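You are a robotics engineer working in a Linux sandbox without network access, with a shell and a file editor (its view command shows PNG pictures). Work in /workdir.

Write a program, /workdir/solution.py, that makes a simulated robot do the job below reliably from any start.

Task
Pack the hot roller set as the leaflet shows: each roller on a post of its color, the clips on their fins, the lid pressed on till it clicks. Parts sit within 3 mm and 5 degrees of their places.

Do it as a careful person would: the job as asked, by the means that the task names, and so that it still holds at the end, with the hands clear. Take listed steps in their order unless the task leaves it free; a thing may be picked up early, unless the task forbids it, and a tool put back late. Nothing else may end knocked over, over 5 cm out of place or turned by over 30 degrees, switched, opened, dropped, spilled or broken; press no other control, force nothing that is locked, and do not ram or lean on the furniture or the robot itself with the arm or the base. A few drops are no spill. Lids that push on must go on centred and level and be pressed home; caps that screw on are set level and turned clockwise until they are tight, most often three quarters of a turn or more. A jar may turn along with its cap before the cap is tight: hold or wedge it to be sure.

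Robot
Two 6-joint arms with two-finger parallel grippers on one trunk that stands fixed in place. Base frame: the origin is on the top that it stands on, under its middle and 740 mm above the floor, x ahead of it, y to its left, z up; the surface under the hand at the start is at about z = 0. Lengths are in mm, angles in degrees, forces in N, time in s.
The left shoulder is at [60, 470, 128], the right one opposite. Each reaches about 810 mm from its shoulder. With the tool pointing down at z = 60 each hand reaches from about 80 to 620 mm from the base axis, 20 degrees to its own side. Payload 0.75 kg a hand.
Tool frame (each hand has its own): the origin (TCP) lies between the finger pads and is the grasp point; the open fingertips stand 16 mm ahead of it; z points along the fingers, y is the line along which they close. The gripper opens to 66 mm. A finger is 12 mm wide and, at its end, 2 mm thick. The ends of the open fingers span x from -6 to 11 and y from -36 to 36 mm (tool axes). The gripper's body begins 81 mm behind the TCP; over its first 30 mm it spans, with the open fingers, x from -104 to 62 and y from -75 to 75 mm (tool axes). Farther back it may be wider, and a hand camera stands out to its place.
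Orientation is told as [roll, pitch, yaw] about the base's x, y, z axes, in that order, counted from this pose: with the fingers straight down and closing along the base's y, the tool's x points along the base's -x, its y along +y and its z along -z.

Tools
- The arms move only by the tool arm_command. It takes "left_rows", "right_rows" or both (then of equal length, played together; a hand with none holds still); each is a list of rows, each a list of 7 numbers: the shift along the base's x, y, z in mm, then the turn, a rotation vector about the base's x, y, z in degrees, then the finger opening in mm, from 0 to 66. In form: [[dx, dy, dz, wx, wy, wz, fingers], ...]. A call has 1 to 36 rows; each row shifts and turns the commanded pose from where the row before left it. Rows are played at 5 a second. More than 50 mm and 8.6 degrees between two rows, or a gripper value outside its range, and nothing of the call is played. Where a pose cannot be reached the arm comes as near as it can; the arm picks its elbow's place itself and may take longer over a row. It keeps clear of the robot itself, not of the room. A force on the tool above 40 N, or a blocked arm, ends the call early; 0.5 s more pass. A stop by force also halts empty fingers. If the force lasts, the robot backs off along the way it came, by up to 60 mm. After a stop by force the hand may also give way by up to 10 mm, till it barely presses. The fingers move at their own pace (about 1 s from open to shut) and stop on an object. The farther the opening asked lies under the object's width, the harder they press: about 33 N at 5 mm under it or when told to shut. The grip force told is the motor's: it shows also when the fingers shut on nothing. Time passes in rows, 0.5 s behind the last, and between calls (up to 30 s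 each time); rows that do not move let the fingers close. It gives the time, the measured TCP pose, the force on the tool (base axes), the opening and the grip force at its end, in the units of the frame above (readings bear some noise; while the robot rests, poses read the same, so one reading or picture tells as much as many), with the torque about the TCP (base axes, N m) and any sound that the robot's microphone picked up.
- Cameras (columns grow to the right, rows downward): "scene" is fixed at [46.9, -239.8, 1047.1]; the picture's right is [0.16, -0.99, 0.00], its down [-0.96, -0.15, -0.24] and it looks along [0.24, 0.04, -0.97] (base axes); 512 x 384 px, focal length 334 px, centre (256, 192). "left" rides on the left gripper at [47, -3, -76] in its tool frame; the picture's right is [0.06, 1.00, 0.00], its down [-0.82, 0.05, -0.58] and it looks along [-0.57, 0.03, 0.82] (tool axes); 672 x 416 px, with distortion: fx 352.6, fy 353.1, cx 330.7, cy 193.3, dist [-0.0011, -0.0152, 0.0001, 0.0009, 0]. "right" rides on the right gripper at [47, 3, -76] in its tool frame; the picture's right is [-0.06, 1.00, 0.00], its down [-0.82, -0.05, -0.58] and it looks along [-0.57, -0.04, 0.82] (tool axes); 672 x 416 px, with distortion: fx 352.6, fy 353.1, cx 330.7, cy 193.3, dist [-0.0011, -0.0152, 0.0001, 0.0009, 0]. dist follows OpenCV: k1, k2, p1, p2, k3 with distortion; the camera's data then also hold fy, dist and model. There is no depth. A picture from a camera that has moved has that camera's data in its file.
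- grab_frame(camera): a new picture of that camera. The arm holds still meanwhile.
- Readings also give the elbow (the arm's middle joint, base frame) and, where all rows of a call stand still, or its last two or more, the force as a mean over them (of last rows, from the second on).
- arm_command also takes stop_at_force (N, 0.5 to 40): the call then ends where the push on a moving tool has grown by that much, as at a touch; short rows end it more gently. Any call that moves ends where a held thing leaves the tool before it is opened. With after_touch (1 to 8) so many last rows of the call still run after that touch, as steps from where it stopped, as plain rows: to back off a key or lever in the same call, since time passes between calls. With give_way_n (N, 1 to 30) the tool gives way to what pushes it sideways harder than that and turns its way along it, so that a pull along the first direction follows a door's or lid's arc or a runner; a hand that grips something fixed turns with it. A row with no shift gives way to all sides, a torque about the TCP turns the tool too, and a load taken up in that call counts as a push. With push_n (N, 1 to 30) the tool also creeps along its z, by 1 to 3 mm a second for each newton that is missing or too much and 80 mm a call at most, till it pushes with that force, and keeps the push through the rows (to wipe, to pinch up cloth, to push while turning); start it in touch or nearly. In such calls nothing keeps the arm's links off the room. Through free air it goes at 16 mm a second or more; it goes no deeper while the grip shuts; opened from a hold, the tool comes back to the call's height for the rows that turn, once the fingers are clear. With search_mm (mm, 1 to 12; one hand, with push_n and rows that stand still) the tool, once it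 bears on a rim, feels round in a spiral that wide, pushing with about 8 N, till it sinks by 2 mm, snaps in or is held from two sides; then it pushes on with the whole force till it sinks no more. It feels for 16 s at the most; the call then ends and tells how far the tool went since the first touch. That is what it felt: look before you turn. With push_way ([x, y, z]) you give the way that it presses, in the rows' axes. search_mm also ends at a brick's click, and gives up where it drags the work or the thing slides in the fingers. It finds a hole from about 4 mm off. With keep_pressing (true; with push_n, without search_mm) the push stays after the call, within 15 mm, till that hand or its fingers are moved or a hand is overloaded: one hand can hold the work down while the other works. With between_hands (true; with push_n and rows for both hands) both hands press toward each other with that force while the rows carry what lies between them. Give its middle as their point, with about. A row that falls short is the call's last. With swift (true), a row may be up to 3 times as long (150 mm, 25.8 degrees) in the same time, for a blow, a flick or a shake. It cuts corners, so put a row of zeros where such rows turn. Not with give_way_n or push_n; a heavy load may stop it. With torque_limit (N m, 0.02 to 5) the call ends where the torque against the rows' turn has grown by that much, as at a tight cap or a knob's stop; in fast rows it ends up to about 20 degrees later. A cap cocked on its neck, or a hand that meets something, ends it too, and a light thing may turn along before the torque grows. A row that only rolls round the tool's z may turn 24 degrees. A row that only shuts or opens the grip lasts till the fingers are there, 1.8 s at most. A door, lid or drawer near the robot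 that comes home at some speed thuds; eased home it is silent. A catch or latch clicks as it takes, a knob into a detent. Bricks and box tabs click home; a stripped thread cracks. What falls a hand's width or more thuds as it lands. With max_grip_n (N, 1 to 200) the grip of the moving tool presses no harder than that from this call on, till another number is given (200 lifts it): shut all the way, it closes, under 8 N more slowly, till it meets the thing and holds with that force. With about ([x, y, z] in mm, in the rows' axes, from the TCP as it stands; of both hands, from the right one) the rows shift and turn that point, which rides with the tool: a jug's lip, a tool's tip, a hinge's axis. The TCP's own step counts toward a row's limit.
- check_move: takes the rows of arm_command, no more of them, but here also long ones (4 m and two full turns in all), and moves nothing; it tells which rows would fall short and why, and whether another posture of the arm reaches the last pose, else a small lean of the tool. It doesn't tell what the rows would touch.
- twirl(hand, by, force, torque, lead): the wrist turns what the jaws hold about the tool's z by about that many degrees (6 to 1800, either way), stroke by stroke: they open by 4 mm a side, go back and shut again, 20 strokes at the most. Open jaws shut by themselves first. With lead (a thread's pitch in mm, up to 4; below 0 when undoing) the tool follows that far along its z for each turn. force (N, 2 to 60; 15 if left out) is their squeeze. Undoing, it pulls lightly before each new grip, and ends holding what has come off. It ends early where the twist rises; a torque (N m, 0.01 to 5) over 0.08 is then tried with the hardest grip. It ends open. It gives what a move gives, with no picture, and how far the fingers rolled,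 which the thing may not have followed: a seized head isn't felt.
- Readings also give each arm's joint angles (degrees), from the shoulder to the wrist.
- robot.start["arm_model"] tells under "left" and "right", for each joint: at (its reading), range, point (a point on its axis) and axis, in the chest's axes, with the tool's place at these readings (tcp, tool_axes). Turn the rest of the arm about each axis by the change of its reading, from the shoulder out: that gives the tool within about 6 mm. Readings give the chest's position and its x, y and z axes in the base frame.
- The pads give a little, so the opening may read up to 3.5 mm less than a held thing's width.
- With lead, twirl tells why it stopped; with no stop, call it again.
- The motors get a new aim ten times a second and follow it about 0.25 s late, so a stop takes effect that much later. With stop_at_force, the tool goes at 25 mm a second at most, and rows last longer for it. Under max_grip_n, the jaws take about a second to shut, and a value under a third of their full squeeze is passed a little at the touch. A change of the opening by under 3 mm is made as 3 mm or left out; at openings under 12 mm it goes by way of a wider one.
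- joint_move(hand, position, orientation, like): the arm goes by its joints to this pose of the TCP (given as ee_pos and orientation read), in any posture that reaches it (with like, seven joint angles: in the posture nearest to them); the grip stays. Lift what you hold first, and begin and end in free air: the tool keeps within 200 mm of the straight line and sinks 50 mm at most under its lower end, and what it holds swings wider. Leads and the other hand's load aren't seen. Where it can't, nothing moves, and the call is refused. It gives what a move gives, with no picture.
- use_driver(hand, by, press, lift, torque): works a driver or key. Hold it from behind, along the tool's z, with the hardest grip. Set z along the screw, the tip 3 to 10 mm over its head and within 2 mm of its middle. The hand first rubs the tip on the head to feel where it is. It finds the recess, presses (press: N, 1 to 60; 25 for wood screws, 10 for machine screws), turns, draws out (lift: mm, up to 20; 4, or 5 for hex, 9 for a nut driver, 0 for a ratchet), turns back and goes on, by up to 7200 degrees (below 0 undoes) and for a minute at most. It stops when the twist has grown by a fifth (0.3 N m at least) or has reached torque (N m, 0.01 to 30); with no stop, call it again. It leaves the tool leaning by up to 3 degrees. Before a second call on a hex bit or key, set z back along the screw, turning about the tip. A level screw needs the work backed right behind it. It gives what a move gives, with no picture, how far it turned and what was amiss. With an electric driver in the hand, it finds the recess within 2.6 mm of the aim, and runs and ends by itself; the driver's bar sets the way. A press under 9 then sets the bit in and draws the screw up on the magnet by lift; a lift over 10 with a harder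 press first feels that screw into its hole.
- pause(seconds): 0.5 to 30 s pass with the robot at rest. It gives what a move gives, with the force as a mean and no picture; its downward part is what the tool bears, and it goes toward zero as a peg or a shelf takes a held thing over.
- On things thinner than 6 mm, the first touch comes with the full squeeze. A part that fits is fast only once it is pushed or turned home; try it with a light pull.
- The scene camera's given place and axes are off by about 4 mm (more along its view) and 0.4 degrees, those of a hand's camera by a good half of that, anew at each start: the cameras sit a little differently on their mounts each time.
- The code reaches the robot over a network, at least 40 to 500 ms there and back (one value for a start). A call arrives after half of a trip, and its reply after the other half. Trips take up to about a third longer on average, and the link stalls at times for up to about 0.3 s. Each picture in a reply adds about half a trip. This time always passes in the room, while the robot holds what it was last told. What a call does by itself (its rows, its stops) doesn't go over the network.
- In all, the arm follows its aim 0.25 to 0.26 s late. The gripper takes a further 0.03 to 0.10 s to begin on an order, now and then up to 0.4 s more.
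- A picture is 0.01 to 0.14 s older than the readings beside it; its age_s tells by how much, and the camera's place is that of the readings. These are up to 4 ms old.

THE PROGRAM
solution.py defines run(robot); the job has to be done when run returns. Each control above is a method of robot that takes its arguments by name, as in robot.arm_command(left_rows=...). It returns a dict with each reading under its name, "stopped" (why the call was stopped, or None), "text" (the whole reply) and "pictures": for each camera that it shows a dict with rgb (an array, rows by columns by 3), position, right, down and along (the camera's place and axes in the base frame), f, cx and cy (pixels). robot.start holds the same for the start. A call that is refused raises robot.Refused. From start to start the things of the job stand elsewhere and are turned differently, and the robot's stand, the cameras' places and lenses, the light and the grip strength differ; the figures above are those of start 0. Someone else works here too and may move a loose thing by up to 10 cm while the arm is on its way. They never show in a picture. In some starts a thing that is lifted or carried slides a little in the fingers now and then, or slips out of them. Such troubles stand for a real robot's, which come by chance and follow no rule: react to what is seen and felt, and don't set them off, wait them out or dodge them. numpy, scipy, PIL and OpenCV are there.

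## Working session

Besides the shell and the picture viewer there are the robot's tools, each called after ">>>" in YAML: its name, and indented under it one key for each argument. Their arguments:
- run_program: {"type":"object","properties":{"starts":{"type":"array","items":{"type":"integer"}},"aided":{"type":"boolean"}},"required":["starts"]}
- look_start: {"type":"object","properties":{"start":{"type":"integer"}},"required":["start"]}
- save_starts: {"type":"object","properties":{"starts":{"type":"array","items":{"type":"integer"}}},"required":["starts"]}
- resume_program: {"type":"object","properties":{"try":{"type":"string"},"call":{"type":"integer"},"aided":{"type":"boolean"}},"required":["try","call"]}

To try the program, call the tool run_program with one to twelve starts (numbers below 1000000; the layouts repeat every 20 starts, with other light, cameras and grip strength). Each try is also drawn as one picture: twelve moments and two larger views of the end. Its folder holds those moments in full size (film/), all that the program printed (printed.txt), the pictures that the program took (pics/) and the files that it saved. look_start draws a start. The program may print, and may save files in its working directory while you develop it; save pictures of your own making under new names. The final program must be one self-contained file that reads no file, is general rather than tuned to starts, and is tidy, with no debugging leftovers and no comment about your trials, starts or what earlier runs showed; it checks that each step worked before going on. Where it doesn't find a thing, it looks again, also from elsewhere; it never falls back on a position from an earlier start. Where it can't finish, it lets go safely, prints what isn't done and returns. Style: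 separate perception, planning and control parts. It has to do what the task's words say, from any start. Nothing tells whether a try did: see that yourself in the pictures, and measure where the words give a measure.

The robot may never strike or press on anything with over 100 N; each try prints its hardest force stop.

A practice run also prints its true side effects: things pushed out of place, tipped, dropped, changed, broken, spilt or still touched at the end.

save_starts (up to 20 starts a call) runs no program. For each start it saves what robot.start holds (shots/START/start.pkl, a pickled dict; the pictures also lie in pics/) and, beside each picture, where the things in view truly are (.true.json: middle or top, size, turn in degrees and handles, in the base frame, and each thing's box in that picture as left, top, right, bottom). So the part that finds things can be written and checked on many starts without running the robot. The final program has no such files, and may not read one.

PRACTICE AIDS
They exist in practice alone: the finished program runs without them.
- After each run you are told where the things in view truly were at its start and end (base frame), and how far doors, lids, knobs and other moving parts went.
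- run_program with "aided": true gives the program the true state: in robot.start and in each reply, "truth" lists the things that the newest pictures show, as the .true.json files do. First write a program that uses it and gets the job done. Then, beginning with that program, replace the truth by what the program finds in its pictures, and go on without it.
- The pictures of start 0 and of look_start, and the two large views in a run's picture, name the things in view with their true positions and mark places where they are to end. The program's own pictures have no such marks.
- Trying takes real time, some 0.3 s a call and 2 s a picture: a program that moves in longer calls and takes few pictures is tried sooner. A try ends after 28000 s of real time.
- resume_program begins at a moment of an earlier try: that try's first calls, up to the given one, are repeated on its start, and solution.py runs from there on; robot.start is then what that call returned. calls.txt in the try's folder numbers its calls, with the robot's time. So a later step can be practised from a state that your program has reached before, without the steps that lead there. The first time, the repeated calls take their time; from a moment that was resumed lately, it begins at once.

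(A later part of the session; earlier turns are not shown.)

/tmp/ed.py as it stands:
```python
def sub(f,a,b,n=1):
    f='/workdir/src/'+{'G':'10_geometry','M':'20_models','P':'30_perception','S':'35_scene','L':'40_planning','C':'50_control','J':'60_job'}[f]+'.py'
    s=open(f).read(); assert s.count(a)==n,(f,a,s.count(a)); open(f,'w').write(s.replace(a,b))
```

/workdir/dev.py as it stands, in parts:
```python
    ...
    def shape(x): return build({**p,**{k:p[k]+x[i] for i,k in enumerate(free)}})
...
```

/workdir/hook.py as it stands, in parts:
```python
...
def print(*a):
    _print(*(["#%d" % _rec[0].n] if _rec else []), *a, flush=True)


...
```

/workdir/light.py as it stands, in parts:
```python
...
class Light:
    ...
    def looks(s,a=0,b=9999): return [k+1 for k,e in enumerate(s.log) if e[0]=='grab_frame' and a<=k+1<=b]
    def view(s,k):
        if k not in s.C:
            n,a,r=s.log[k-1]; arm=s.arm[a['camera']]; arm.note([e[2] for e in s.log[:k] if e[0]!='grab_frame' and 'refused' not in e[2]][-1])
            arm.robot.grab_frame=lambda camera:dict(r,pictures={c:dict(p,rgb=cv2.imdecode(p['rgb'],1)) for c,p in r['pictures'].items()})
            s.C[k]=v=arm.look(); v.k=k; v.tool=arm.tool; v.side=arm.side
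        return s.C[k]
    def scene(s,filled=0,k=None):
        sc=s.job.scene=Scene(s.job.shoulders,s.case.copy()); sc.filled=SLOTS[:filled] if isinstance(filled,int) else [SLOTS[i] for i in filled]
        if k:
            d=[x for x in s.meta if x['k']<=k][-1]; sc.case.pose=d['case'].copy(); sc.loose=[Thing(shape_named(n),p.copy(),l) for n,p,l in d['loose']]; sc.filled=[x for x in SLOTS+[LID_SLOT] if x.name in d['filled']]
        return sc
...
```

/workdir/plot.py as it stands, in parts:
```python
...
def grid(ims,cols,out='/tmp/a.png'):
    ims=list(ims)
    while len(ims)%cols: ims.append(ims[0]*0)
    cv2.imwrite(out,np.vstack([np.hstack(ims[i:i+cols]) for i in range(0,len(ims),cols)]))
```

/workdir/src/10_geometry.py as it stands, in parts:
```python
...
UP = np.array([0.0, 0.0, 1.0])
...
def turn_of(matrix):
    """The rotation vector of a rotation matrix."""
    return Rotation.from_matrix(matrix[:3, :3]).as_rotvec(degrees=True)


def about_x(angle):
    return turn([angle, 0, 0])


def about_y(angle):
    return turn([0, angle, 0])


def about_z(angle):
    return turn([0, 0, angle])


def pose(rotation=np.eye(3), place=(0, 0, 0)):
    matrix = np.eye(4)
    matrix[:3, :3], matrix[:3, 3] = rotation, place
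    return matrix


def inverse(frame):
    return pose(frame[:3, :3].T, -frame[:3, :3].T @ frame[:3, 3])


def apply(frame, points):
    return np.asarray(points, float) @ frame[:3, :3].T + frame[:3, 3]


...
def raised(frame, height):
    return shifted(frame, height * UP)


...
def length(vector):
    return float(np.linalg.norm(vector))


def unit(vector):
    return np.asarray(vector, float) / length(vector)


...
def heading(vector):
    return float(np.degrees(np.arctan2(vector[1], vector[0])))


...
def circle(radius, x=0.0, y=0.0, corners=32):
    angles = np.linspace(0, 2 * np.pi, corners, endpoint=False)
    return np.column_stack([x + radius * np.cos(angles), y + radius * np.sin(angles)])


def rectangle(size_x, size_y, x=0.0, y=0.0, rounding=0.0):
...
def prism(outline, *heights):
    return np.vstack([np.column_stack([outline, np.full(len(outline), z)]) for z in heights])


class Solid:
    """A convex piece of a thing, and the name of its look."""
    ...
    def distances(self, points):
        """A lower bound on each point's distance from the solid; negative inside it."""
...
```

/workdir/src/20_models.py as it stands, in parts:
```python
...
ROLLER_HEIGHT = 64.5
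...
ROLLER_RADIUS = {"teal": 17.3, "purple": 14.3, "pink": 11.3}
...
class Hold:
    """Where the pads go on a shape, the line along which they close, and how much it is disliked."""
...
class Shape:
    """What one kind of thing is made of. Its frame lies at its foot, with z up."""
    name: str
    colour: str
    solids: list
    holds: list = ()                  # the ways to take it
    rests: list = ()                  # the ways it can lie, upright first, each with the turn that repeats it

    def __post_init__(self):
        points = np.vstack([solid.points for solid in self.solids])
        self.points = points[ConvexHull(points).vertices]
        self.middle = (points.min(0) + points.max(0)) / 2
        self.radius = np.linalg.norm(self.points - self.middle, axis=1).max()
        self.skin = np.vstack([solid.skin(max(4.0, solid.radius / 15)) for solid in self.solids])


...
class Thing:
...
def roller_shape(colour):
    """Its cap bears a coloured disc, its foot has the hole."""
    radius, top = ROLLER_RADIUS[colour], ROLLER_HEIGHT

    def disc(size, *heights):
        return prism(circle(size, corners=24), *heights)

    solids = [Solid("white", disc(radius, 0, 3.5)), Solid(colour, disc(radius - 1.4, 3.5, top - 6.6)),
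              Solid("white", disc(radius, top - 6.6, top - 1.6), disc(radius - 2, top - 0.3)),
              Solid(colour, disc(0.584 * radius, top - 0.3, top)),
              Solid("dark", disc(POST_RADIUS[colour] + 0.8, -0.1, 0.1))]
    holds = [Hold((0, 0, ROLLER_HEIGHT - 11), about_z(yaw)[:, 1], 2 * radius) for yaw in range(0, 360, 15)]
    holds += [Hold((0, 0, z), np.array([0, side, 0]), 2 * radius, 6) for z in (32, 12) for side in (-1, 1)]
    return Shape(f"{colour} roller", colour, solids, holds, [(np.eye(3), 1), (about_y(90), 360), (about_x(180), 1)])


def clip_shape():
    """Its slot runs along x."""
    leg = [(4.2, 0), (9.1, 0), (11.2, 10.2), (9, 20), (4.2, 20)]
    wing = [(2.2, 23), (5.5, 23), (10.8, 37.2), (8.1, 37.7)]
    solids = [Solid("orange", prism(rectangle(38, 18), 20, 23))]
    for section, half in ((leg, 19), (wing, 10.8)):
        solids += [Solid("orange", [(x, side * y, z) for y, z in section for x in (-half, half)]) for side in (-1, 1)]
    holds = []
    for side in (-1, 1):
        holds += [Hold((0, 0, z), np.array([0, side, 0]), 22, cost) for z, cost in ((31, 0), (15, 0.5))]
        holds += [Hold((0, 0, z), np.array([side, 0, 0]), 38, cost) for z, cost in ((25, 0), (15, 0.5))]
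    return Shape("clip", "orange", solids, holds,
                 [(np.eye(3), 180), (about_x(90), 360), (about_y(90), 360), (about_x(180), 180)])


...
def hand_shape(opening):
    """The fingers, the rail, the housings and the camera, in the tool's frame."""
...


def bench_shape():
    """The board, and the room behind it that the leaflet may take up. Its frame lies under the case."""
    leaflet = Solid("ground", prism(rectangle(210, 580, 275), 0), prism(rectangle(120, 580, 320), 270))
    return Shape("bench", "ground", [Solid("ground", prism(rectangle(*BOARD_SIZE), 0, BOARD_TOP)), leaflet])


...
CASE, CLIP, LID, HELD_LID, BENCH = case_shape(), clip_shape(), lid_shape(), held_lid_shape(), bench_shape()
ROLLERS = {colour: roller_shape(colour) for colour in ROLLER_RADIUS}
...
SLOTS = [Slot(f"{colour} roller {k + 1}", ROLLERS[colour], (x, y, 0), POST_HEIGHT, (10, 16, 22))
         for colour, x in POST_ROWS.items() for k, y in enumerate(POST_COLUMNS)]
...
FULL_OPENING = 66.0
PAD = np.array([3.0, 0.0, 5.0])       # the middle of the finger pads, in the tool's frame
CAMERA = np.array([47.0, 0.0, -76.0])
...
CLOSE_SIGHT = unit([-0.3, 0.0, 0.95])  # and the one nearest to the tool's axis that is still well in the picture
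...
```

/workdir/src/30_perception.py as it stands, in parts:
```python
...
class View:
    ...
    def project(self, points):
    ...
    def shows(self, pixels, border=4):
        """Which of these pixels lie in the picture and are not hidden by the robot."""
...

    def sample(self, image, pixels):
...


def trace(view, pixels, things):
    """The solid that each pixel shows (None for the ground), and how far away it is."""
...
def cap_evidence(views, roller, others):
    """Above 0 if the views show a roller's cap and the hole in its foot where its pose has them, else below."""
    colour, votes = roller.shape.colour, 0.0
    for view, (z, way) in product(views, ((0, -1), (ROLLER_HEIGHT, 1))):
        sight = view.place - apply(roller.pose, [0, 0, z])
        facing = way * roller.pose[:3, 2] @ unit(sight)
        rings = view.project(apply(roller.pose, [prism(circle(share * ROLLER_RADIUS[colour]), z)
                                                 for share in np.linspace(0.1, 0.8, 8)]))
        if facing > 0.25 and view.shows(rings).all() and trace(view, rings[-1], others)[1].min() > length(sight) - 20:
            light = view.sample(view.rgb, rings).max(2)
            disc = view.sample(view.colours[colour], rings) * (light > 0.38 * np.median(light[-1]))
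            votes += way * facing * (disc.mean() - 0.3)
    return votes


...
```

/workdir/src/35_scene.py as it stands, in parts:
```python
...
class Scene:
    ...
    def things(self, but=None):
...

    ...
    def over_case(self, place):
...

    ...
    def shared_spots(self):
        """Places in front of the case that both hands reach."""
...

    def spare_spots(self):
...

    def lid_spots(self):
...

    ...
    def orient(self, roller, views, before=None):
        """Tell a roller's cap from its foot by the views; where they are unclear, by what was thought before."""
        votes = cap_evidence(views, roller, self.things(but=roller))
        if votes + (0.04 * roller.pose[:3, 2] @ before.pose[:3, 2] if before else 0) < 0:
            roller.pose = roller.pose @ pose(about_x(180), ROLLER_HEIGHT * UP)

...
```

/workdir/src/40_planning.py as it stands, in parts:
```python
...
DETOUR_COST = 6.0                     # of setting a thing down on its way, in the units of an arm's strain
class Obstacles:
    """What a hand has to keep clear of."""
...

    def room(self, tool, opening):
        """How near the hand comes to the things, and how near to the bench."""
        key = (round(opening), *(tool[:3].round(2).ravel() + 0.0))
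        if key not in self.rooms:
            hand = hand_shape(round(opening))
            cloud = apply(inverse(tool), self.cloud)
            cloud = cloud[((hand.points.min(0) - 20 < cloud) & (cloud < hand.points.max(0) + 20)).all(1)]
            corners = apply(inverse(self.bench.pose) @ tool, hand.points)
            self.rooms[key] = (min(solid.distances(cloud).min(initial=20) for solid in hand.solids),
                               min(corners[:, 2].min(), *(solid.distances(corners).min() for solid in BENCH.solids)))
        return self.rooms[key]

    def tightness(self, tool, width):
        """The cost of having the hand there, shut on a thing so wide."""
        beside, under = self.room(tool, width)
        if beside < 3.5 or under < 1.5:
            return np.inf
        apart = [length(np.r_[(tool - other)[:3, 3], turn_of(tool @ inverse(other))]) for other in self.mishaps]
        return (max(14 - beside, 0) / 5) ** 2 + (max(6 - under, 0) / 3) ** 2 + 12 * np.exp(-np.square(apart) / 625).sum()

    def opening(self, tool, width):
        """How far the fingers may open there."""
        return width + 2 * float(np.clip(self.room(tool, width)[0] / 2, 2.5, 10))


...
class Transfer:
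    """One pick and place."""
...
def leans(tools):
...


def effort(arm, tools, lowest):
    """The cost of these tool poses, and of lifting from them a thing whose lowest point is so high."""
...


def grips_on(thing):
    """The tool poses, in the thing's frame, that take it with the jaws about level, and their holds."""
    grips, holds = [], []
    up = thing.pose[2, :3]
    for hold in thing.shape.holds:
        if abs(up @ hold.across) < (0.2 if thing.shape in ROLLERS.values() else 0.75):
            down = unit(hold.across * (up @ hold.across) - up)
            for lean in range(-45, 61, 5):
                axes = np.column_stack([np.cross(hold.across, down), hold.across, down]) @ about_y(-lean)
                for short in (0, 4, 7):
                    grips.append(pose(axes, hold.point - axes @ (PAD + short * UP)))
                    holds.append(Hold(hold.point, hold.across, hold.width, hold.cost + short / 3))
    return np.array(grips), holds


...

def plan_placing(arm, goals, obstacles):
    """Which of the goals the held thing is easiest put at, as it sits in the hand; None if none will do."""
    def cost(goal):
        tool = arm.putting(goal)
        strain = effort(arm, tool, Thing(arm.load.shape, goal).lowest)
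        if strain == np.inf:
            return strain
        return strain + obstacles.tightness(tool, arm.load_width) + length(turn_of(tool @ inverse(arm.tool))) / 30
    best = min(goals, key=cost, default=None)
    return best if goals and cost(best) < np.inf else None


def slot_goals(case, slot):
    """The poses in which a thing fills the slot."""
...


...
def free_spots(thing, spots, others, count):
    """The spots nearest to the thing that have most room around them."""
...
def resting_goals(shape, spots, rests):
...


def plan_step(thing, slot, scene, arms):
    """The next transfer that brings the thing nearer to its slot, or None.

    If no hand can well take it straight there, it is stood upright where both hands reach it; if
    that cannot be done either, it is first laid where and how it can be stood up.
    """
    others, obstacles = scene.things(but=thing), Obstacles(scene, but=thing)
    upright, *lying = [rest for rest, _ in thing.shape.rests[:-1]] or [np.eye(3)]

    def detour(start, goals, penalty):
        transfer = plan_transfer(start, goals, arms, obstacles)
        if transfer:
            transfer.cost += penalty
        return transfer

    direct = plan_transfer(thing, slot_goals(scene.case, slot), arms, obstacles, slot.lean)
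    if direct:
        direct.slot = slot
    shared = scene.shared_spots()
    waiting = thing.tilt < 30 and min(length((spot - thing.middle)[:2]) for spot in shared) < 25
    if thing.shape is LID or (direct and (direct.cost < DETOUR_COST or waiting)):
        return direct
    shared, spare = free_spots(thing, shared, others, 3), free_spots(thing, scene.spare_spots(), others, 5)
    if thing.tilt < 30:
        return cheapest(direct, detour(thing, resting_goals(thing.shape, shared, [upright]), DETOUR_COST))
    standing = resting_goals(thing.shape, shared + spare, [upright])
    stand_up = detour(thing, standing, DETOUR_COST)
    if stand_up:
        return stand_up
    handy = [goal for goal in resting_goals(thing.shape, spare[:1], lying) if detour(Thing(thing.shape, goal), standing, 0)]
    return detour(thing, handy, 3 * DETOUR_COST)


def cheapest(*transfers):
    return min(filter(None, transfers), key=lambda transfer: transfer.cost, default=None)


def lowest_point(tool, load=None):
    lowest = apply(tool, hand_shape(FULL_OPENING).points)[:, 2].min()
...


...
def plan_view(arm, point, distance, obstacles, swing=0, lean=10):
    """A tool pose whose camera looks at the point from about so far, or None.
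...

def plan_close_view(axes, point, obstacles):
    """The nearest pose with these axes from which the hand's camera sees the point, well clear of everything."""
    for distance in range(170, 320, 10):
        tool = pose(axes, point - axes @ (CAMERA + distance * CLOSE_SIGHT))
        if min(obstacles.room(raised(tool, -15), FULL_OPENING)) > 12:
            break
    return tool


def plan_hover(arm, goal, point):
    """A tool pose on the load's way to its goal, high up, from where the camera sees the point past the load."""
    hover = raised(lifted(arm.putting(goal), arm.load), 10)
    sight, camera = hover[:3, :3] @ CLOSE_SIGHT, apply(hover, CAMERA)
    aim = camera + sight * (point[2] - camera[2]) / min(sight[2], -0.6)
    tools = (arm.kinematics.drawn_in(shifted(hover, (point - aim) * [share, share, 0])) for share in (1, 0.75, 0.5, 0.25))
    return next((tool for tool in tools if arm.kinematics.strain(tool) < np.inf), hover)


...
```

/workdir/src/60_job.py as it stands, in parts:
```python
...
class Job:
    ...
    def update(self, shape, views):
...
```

```bash
cd /workdir && cat > /tmp/q7.py <<'EOF'
exec(open('/workdir/light.py').read())
def feats(view,roller,others):
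    out=[]; colour=roller.shape.colour
    for z,way in ((0,-1),(ROLLER_HEIGHT,1)):
        sight = view.place - apply(roller.pose, [0, 0, z]); facing = way * roller.pose[:3, 2] @ unit(sight)
        rings = view.project(apply(roller.pose, [prism(circle(share * ROLLER_RADIUS[colour]), z) for share in np.linspace(0.1, 0.8, 8)]))
        if facing > 0.25 and view.shows(rings).all() and trace(view, rings[-1], others)[1].min() > length(sight) - 20:
            light = view.sample(view.rgb, rings).max(2); rim=np.median(light[-1])
            disc = view.sample(view.colours[colour], rings) * (light > 0.38 * rim)
            out.append((facing,length(sight),disc.mean(),np.median(light[:3])/rim,np.percentile(light[:4],20)/rim,np.median(light[4])/rim,rings.reshape(-1,2)))
    return out
rows=[];ims=[]
for n,a,b in ((141,86,400),(142,120,200),(143,120,320),(144,140,470),(146,130,370),(147,120,400),(152,50,330)):
    l=Light(f'018_start{n}')
    for k in l.looks(a,b)[::3]:
        v=l.view(k); l.C.clear()
        if l.arm[v.side].width<60: continue
        sc=l.scene(0); sc.update([v])
        for t in sc.loose:
            if t.shape is not CLIP:
              for f in feats(v,t,sc.things(but=t)):
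                if 30<t.tilt<150 or f[2]<.3 or f[3]<.5 or np.random.rand()<.05:
                    c=(f[-1].min(0)+f[-1].max(0))/2; h=np.ptp(f[-1],axis=0).max()*.8; z=35/h
                    im=cv2.warpAffine(v.rgb,np.array([[z,0,35-z*c[0]],[0,z,35-z*c[1]]]),(70,70)).clip(0,255).astype(np.uint8)[:,:,::-1]
                    im=np.vstack([im,np.zeros((24,70,3),np.uint8)]); cv2.putText(im,f'{f[2]:.2f} {f[1]:.0f}',(0,80),0,.35,(255,255,255)); cv2.putText(im,f'{f[3]:.2f} {f[5]:.2f}',(0,91),0,.35,(255,255,255)); ims.append((f[3],im))
ims.sort(key=lambda x:x[0]); print(len(ims)); grid([i for _,i in ims][:180],20)
EOF
time python3 /tmp/q7.py
```

```text
38
real	1m31.492s
user	1m31.062s
sys	0m0.704s
```

View /tmp/a.png

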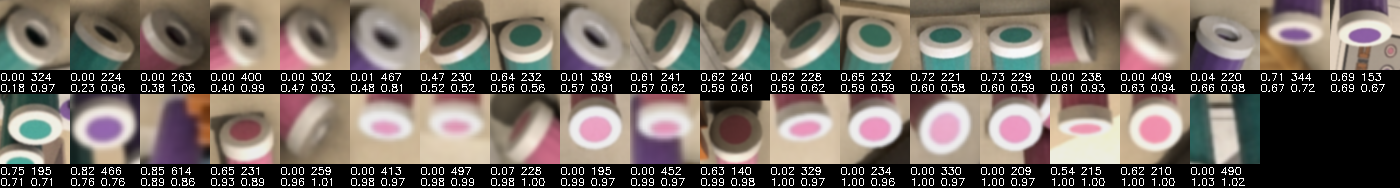

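```bash
cd /workdir && python3 - <<'EOF'
s=open('/tmp/q7.py').read()
s=s.replace("            out.append((facing","            C=view.sample(view.rgb,rings); d,r=C[:4].mean((0,1)),np.median(C[-1],0); tint=length(np.cross(d,unit(r)))/length(r)\n            out.append((facing").replace("np.median(light[:3])/rim,","tint,").replace("f[2]<.3 or f[3]<.5 or np.random.rand()<.05","f[3]<.13").replace("[::3]","[1::2]").replace("f'{f[3]:.2f} {f[5]:.2f}'","f'{f[3]:.3f} {f[0]:.1f}'")
open('/tmp/q7.py','w').write(s)
EOF
python3 /tmp/q7.py
```

```text
117
```

View /tmp/a.png

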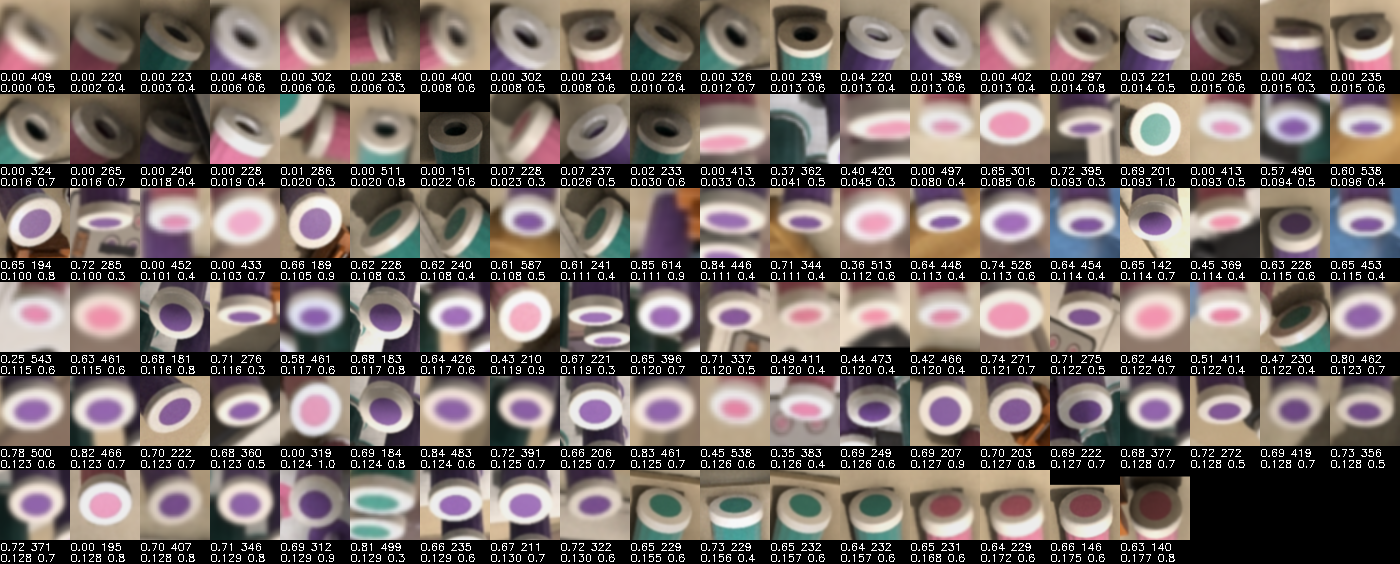

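```bash
cd /workdir && python3 - <<'EOF'
exec(open('/tmp/ed.py').read())
sub('P','''    colour, votes = roller.shape.colour, 0.0
''','''    radius, votes = ROLLER_RADIUS[roller.shape.colour], 0.0
''')
sub('P','''[prism(circle(share * ROLLER_RADIUS[colour]), z)
                                                 for share in np.linspace(0.1, 0.8, 8)]))''','''[prism(circle(k * radius), z) for k in (0.1, 0.25, 0.4, 0.8)]))''')
sub('P','''            light = view.sample(view.rgb, rings).max(2)
            disc = view.sample(view.colours[colour], rings) * (light > 0.38 * np.median(light[-1]))
            votes += way * facing * (disc.mean() - 0.3)
''','''            colours = view.sample(view.rgb, rings)
            middle, rim = colours[:-1].mean((0, 1)), np.median(colours[-1], 0) + 1
            votes += way * (facing - 0.25) * np.interp(length(np.cross(middle, rim)) / (rim @ rim), (0.02, 0.08), (-1, 1))
''')
sub('P','''    """Above 0 if the views show a roller's cap and the hole in its foot where its pose has them, else below."""''','''    """Above 0 if the views show a roller's tinted disc and its plain hole where its pose has them, else below."""''')
sub('S','''        votes = cap_evidence(views, roller, self.things(but=roller))
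        if votes + (0.04 * roller.pose[:3, 2] @ before.pose[:3, 2] if before else 0) < 0:
''','''        likely = before.pose[:3, 2] if before else 2 * UP
        if cap_evidence(views, roller, self.things(but=roller)) + 0.06 * likely @ roller.pose[:3, 2] < 0:
''')
sub('M','''    leaflet = Solid("ground", prism(rectangle(210, 580, 275), 0), prism(rectangle(120, 580, 320), 270))''','''    leaflet = Solid("ground", prism(rectangle(210, 560, 283), 0), prism(rectangle(120, 560, 328), 270))''')
sub('M','''    holds = [Hold((0, 0, ROLLER_HEIGHT - 11), about_z(yaw)[:, 1], 2 * radius) for yaw in range(0, 360, 15)]
    holds += [Hold((0, 0, z), np.array([0, side, 0]), 2 * radius, 6) for z in (32, 12) for side in (-1, 1)]
''','''    holds = [Hold((0, 0, top - 11), about_z(yaw)[:, 1], 2 * radius) for yaw in range(0, 360, 15)]
    holds += [Hold((0, 0, z), np.array([0, side, 0]), 2 * radius, 6) for z in (32, 12) for side in (-1, 1)]
    awkward = [Hold(np.array([0, 0, z]) + aside * across, across, 2 * radius, 2 * abs(aside) + abs(z - 32) / 10)
               for z in (top - 11, 32, 12) for aside in (-5, 0, 5)
               for across in (about_z(yaw + half)[:, 1] for yaw in range(-30, 31, 15) for half in (0, 180))]
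''')
sub('M','''colour, solids, holds, [(np.eye(3), 1), (about_y(90), 360), (about_x(180), 1)])''','''colour, solids, holds,
                 [(np.eye(3), 1), (about_y(90), 360), (about_x(180), 1)], awkward)''')
sub('M','''    holds = []
    for side in (-1, 1):
        holds += [Hold((0, 0, z), np.array([0, side, 0]), 22, cost) for z, cost in ((31, 0), (15, 0.5))]
        holds += [Hold((0, 0, z), np.array([side, 0, 0]), 38, cost) for z, cost in ((25, 0), (15, 0.5))]
''','''    holds, awkward = [], []
    for side in (-1, 1):
        holds += [Hold((0, 0, z), np.array([0, side, 0]), 22, cost) for z, cost in ((31, 0), (15, 0.5))]
        holds += [Hold((0, 0, z), np.array([side, 0, 0]), 38, cost) for z, cost in ((25, 0), (15, 0.5))]
        awkward += [Hold((x, 0, z), np.array([0, side, 0]), 22, abs(x) / 4) for x in (-14, -7, 0, 7, 14) for z in (7, 13)]
        awkward += [Hold((0, y, z), np.array([side, 0, 0]), 38, abs(y) / 3) for y in (-6, 0, 6) for z in (5, 12, 19)]
        awkward += [Hold((0, 0, 32), np.array(across), 22, 1) for across in ([0, side, 0], [side, 0, 0])]
''')
sub('M','''(about_y(90), 360), (about_x(180), 180)])''','''(about_y(90), 360), (about_x(180), 180)], awkward)''')
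sub('M','''each with the turn that repeats it
''','''each with the turn that repeats it
    awkward_holds: list = ()          # further ways to take it, where there is little room
''')
f='/workdir/src/40_planning.py'; s=open(f).read()
a=s.index('    def room(self'); b=s.index('    def opening(')
s=s[:a]+'''    def room(self, tool, opening):
        """How near the hand comes to the things, to the bench, and to where the leaflet may be."""
        key = (round(opening), *(tool[:3].round(2).ravel() + 0.0))
        if key not in self.rooms:
            hand = hand_shape(round(opening))
            cloud = apply(inverse(tool), self.cloud)
            cloud = cloud[((hand.points.min(0) - 20 < cloud) & (cloud < hand.points.max(0) + 20)).all(1)]
            corners = apply(inverse(self.bench.pose) @ tool, hand.points)
            board, leaflet = (solid.distances(corners).min() for solid in BENCH.solids)
            self.rooms[key] = (min(solid.distances(cloud).min(initial=20) for solid in hand.solids),
                               min(corners[:, 2].min(), board), leaflet)
        return self.rooms[key]

    def tightness(self, tool, width, awkward=False):
        """The cost of having the hand there, shut on a thing so wide."""
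        room = np.array(self.room(tool, width))
        if (room < ((1.5, 1, -20) if awkward else (3.5, 1.5, 3))).any():
            return np.inf
        apart = [length(np.r_[(tool - other)[:3, 3], turn_of(tool @ inverse(other))]) for other in self.mishaps]
        return ((np.maximum((14, 6, 12) - room, 0) / (5, 3, 4)) ** 2).sum() + 12 * np.exp(-np.square(apart) / 625).sum()

'''+s[b:]
a=s.index('def grips_on('); b=s.index('def plan_placing(')
s=s[:a]+'''def grips_on(thing, awkward=False):
    """The tool poses, in the thing's frame, that take it with the jaws about level, and their holds."""
    grips, holds = [], []
    up = thing.pose[2, :3]
    for hold in thing.shape.awkward_holds if awkward else thing.shape.holds:
        if abs(up @ hold.across) < (0.75 if awkward or thing.shape not in ROLLERS.values() else 0.2):
            down = unit(hold.across * (up @ hold.across) - up)
            for lean in range(-45, 61, 15 if awkward else 5):
                axes = np.column_stack([np.cross(hold.across, down), hold.across, down]) @ about_y(-lean)
                for short in (0, 4, 7):
                    grips.append(pose(axes, hold.point - axes @ (PAD + short * UP)))
                    holds.append(Hold(hold.point, hold.across, hold.width, hold.cost + short / 3))
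    return np.array(grips), holds


def plan_transfer(thing, goals, arms, obstacles, onward=0.0, most_lean=90.0, awkward=False):
    """The easiest way for one hand to take the thing to one of the goals, or None.

    onward is the cost of what remains to be done from each goal.
    """
    grips, holds = grips_on(thing, awkward)
    if not holds or not goals:
        return None
    picks, places = thing.pose @ grips, np.array(goals)[:, None] @ grips
    costs = np.array([0.5 * effort(arm, picks, thing.lowest) + [hold.cost for hold in holds] + np.reshape(onward, (-1, 1))
                      + effort(arm, places, Thing(thing.shape, goals[0]).lowest) for arm in arms])
    costs[:, leans(places) > most_lean] = np.inf
    picking = lru_cache(maxsize=None)(lambda k: obstacles.tightness(picks[k], holds[k].width, awkward))
    best, enough = None, len(obstacles.rooms) + (1500 if awkward else 120)
    for index in np.argsort(costs, axis=None):
        a, g, k = np.unravel_index(index, costs.shape)
        cost, limit = costs[a, g, k], best.cost if best else np.inf
        if cost >= limit or (best and len(obstacles.rooms) > enough):
            break
        cost += picking(k)
        if cost < limit:
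            cost += obstacles.tightness(places[g, k], holds[k].width)
        if cost < limit:
            best = Transfer(cost, arms[a], thing, grips[k], holds[k].width, goals[g])
    return best


'''+s[b:]
a=s.index('def plan_step('); b=s.index('def cheapest(')
s=s[:a]+'''def plan_step(thing, slot, scene, arms):
    """The next transfer that brings the thing nearer to its slot, or None.

    If no hand can well take it straight there, it is stood upright where both hands reach it. If
    that is hard too, it is first laid down so that it is easy, or else just moved into the clear.
    """
    shape, others, obstacles = thing.shape, scene.things(but=thing), Obstacles(scene, but=thing)
    direct = plan_transfer(thing, slot_goals(scene.case, slot), arms, obstacles, most_lean=slot.lean)
    if direct:
        direct.slot = slot
    waiting = thing.tilt < 30 and min(length((spot - thing.middle)[:2]) for spot in scene.shared_spots()) < 25
    if direct and (direct.cost < DETOUR_COST or waiting or shape is LID):
        return direct
    if shape is LID:
        return plan_clearing(thing, scene, arms)
    upright, *lying, _ = (rest for rest, _ in shape.rests)
    shared, spare = free_spots(thing, scene.shared_spots(), others, 3), free_spots(thing, scene.spare_spots(), others, 5)
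    standing = resting_goals(shape, shared if thing.tilt < 30 else shared + spare, [upright])
    best = cheapest(direct if thing.tilt < 30 else None, plan_transfer(thing, standing, arms, obstacles, DETOUR_COST))
    if thing.tilt > 30 and (not best or best.cost > 3 * DETOUR_COST):
        laid = [plan_transfer(Thing(shape, goal), standing, scene_arms(arms), obstacles, 2 * DETOUR_COST)
                for goal in resting_goals(shape, spare[:1], lying)]
        laid = list(filter(None, laid))
        best = cheapest(best, plan_transfer(thing, [each.thing.pose for each in laid], arms, obstacles,
                                            [each.cost for each in laid]))
    return best or plan_clearing(thing, scene, arms)


def plan_clearing(thing, scene, arms):
    """Any way to take the thing and to set it down where there is room, however it then lies; or None."""
    spots = scene.lid_spots() if thing.shape is LID else scene.shared_spots() + scene.spare_spots()
    spots = [spot for spot in spots if length((spot - thing.middle)[:2]) > 40]
    goals = resting_goals(thing.shape, free_spots(thing, spots, scene.things(but=thing), 3),
                          [rest for rest, _ in thing.shape.rests])
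    return plan_transfer(thing, goals, arms, Obstacles(scene, but=thing), 4 * DETOUR_COST, awkward=thing.shape is not LID)


'''.replace('scene_arms(arms)','arms')+s[b:]
a=s.index('def plan_close_view('); b=s.index('def plan_hover(')
s=s[:a]+'''def plan_close_view(arm, axes, point, obstacles):
    """The nearest pose with these axes from which the hand's camera sees the point, well clear of everything."""
    for distance in range(170, 290, 10):
        tool = pose(axes, point - axes @ (CAMERA + distance * CLOSE_SIGHT))
        if min(obstacles.room(raised(tool, -15), FULL_OPENING)) > 12 and effort(arm, tool, lowest_point(tool)) < 30:
            return tool
    return plan_view(arm, point, 220, obstacles, 30, -10)


'''+s[b:]
open(f,'w').write(s)
EOF
cat > /tmp/q8.py <<'EOF'
exec(open('/workdir/light.py').read())
import time
def chain_(t,sc,job,slot):
    o=[]; t0=time.time(); sc.loose=[x for x in sc.loose if x is not t]+[t]
    for _ in range(5):
        p=plan_step(t,slot,sc,job.arms)
        if not p: o.append('NONE'); break
        ob=Obstacles(sc,t); pk=t.pose@p.grip
        o.append(f"{p.arm.side[0]}{p.cost:.0f} lean {leans(pk):.0f}>{leans(p.goal@p.grip):.0f} room {np.round(ob.room(pk,p.width))} "+('SLOT' if p.slot else f"to {p.goal[:2,3].round()} t{Thing(t.shape,p.goal).tilt:.0f} |"))
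        sc.loose.remove(t)
        if p.slot: break
        t=Thing(t.shape,p.goal); sc.loose.append(t)
    if t in sc.loose: sc.loose.remove(t)
    return ' '.join(o)+f' ({time.time()-t0:.0f}s)'
if __name__=='__main__':
  for spec in sys.argv[1:]:
    n,filled,*sets=spec.split(':'); l=Light('018_start'+n)
    for ks in sets:
        sc=l.scene(eval(filled)); sc.update([l.view(int(k)) for k in ks.split(',')])
        for t in list(sc.loose):
            if t.tilt>25 or sc.over_case(t.middle): print(n,t.shape.name,t.middle.round(),round(t.tilt),round(heading(t.pose[:3,2])),':',chain_(t,sc,l.job,[s for s in SLOTS if s.shape is t.shape][-1]),flush=True)
EOF
(python3 /tmp/q8.py 141:11:599,607,609 149:3:189,191,193 152:10:801,803,805 146:8:352 > /tmp/o1 2>&1 & python3 /tmp/q8.py 142:11:711,713,715 152:2:111,113 152:8:598,600 >/tmp/o2 2>&1; wait; cat /tmp/o1 /tmp/o2 | sed 's/  */ /g')
```

```text
141 clip [334. -9. 106.] 162 92 : r32 lean 15>3 room [ 2. 99. 182.] to [169. -25.] t180 | l39 lean 30>60 room [ 20. 17. 306.] to [ 245. -216.] t90 | r12 lean 55>35 room [ 20. 6. 179.] to [ 254. -312.] t0 | r2 lean 0>0 room [ 20. 20. 233.] SLOT (12s)
149 purple roller [338. -83. 65.] 93 65 : r46 lean 22>23 room [ 3. 45. 149.] to [149. -78.] t90 | l18 lean 40>50 room [ 11. 4. 265.] to [165. -75.] t0 | r1 lean 10>10 room [ 20. 32. 321.] SLOT (8s)
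152 clip [335. -30. 119.] 123 113 : r38 lean 51>12 room [ 3. 108. 120.] to [169. -50.] t180 | r30 lean 30>60 room [ 14. 10. 330.] to [ 237. -277.] t90 | r12 lean 55>35 room [ 20. 6. 134.] to [ 254. -367.] t0 | r2 lean 0>0 room [ 20. 20. 210.] SLOT (15s)
146 pink roller [ 428. -282. 19.] 90 -150 : r20 lean 25>65 room [ 20. 2. 107.] to [ 428. -322.] t0 | r2 lean 10>10 room [20. 41. 64.] SLOT (3s)
142 teal roller [230. 59. 24.] 90 177 : r16 lean 45>45 room [ 15. 4. 303.] to [ 242. -182.] t0 | r6 lean 0>0 room [ 20. 42. 228.] to [ 157. -100.] t0 | r6 lean 0>0 room [ 20. 33. 317.] to [ 157. -100.] t0 | r6 lean 0>0 room [ 20. 33. 317.] to [ 157. -100.] t0 | r6 lean 0>0 room [ 20. 33. 317.] to [ 157. -100.] t0 | (10s)
142 clip [251. -34. 19.] 92 117 : NONE (6s)
152 teal roller [ 515. -196. 27.] 90 -59 : r42 lean 25>25 room [8. 3. 6.] to [ 461. -303.] t90 | r14 lean 40>50 room [ 13. 4. 108.] to [ 374. -367.] t0 | r1 lean 15>15 room [ 20. 41. 132.] SLOT (3s)
152 pink roller [ 159. -195. 11.] 90 129 : r17 lean 45>45 room [ 17. 2. 366.] to [ 254. -407.] t0 | r2 lean 0>0 room [ 20. 42. 214.] SLOT (1s)
```

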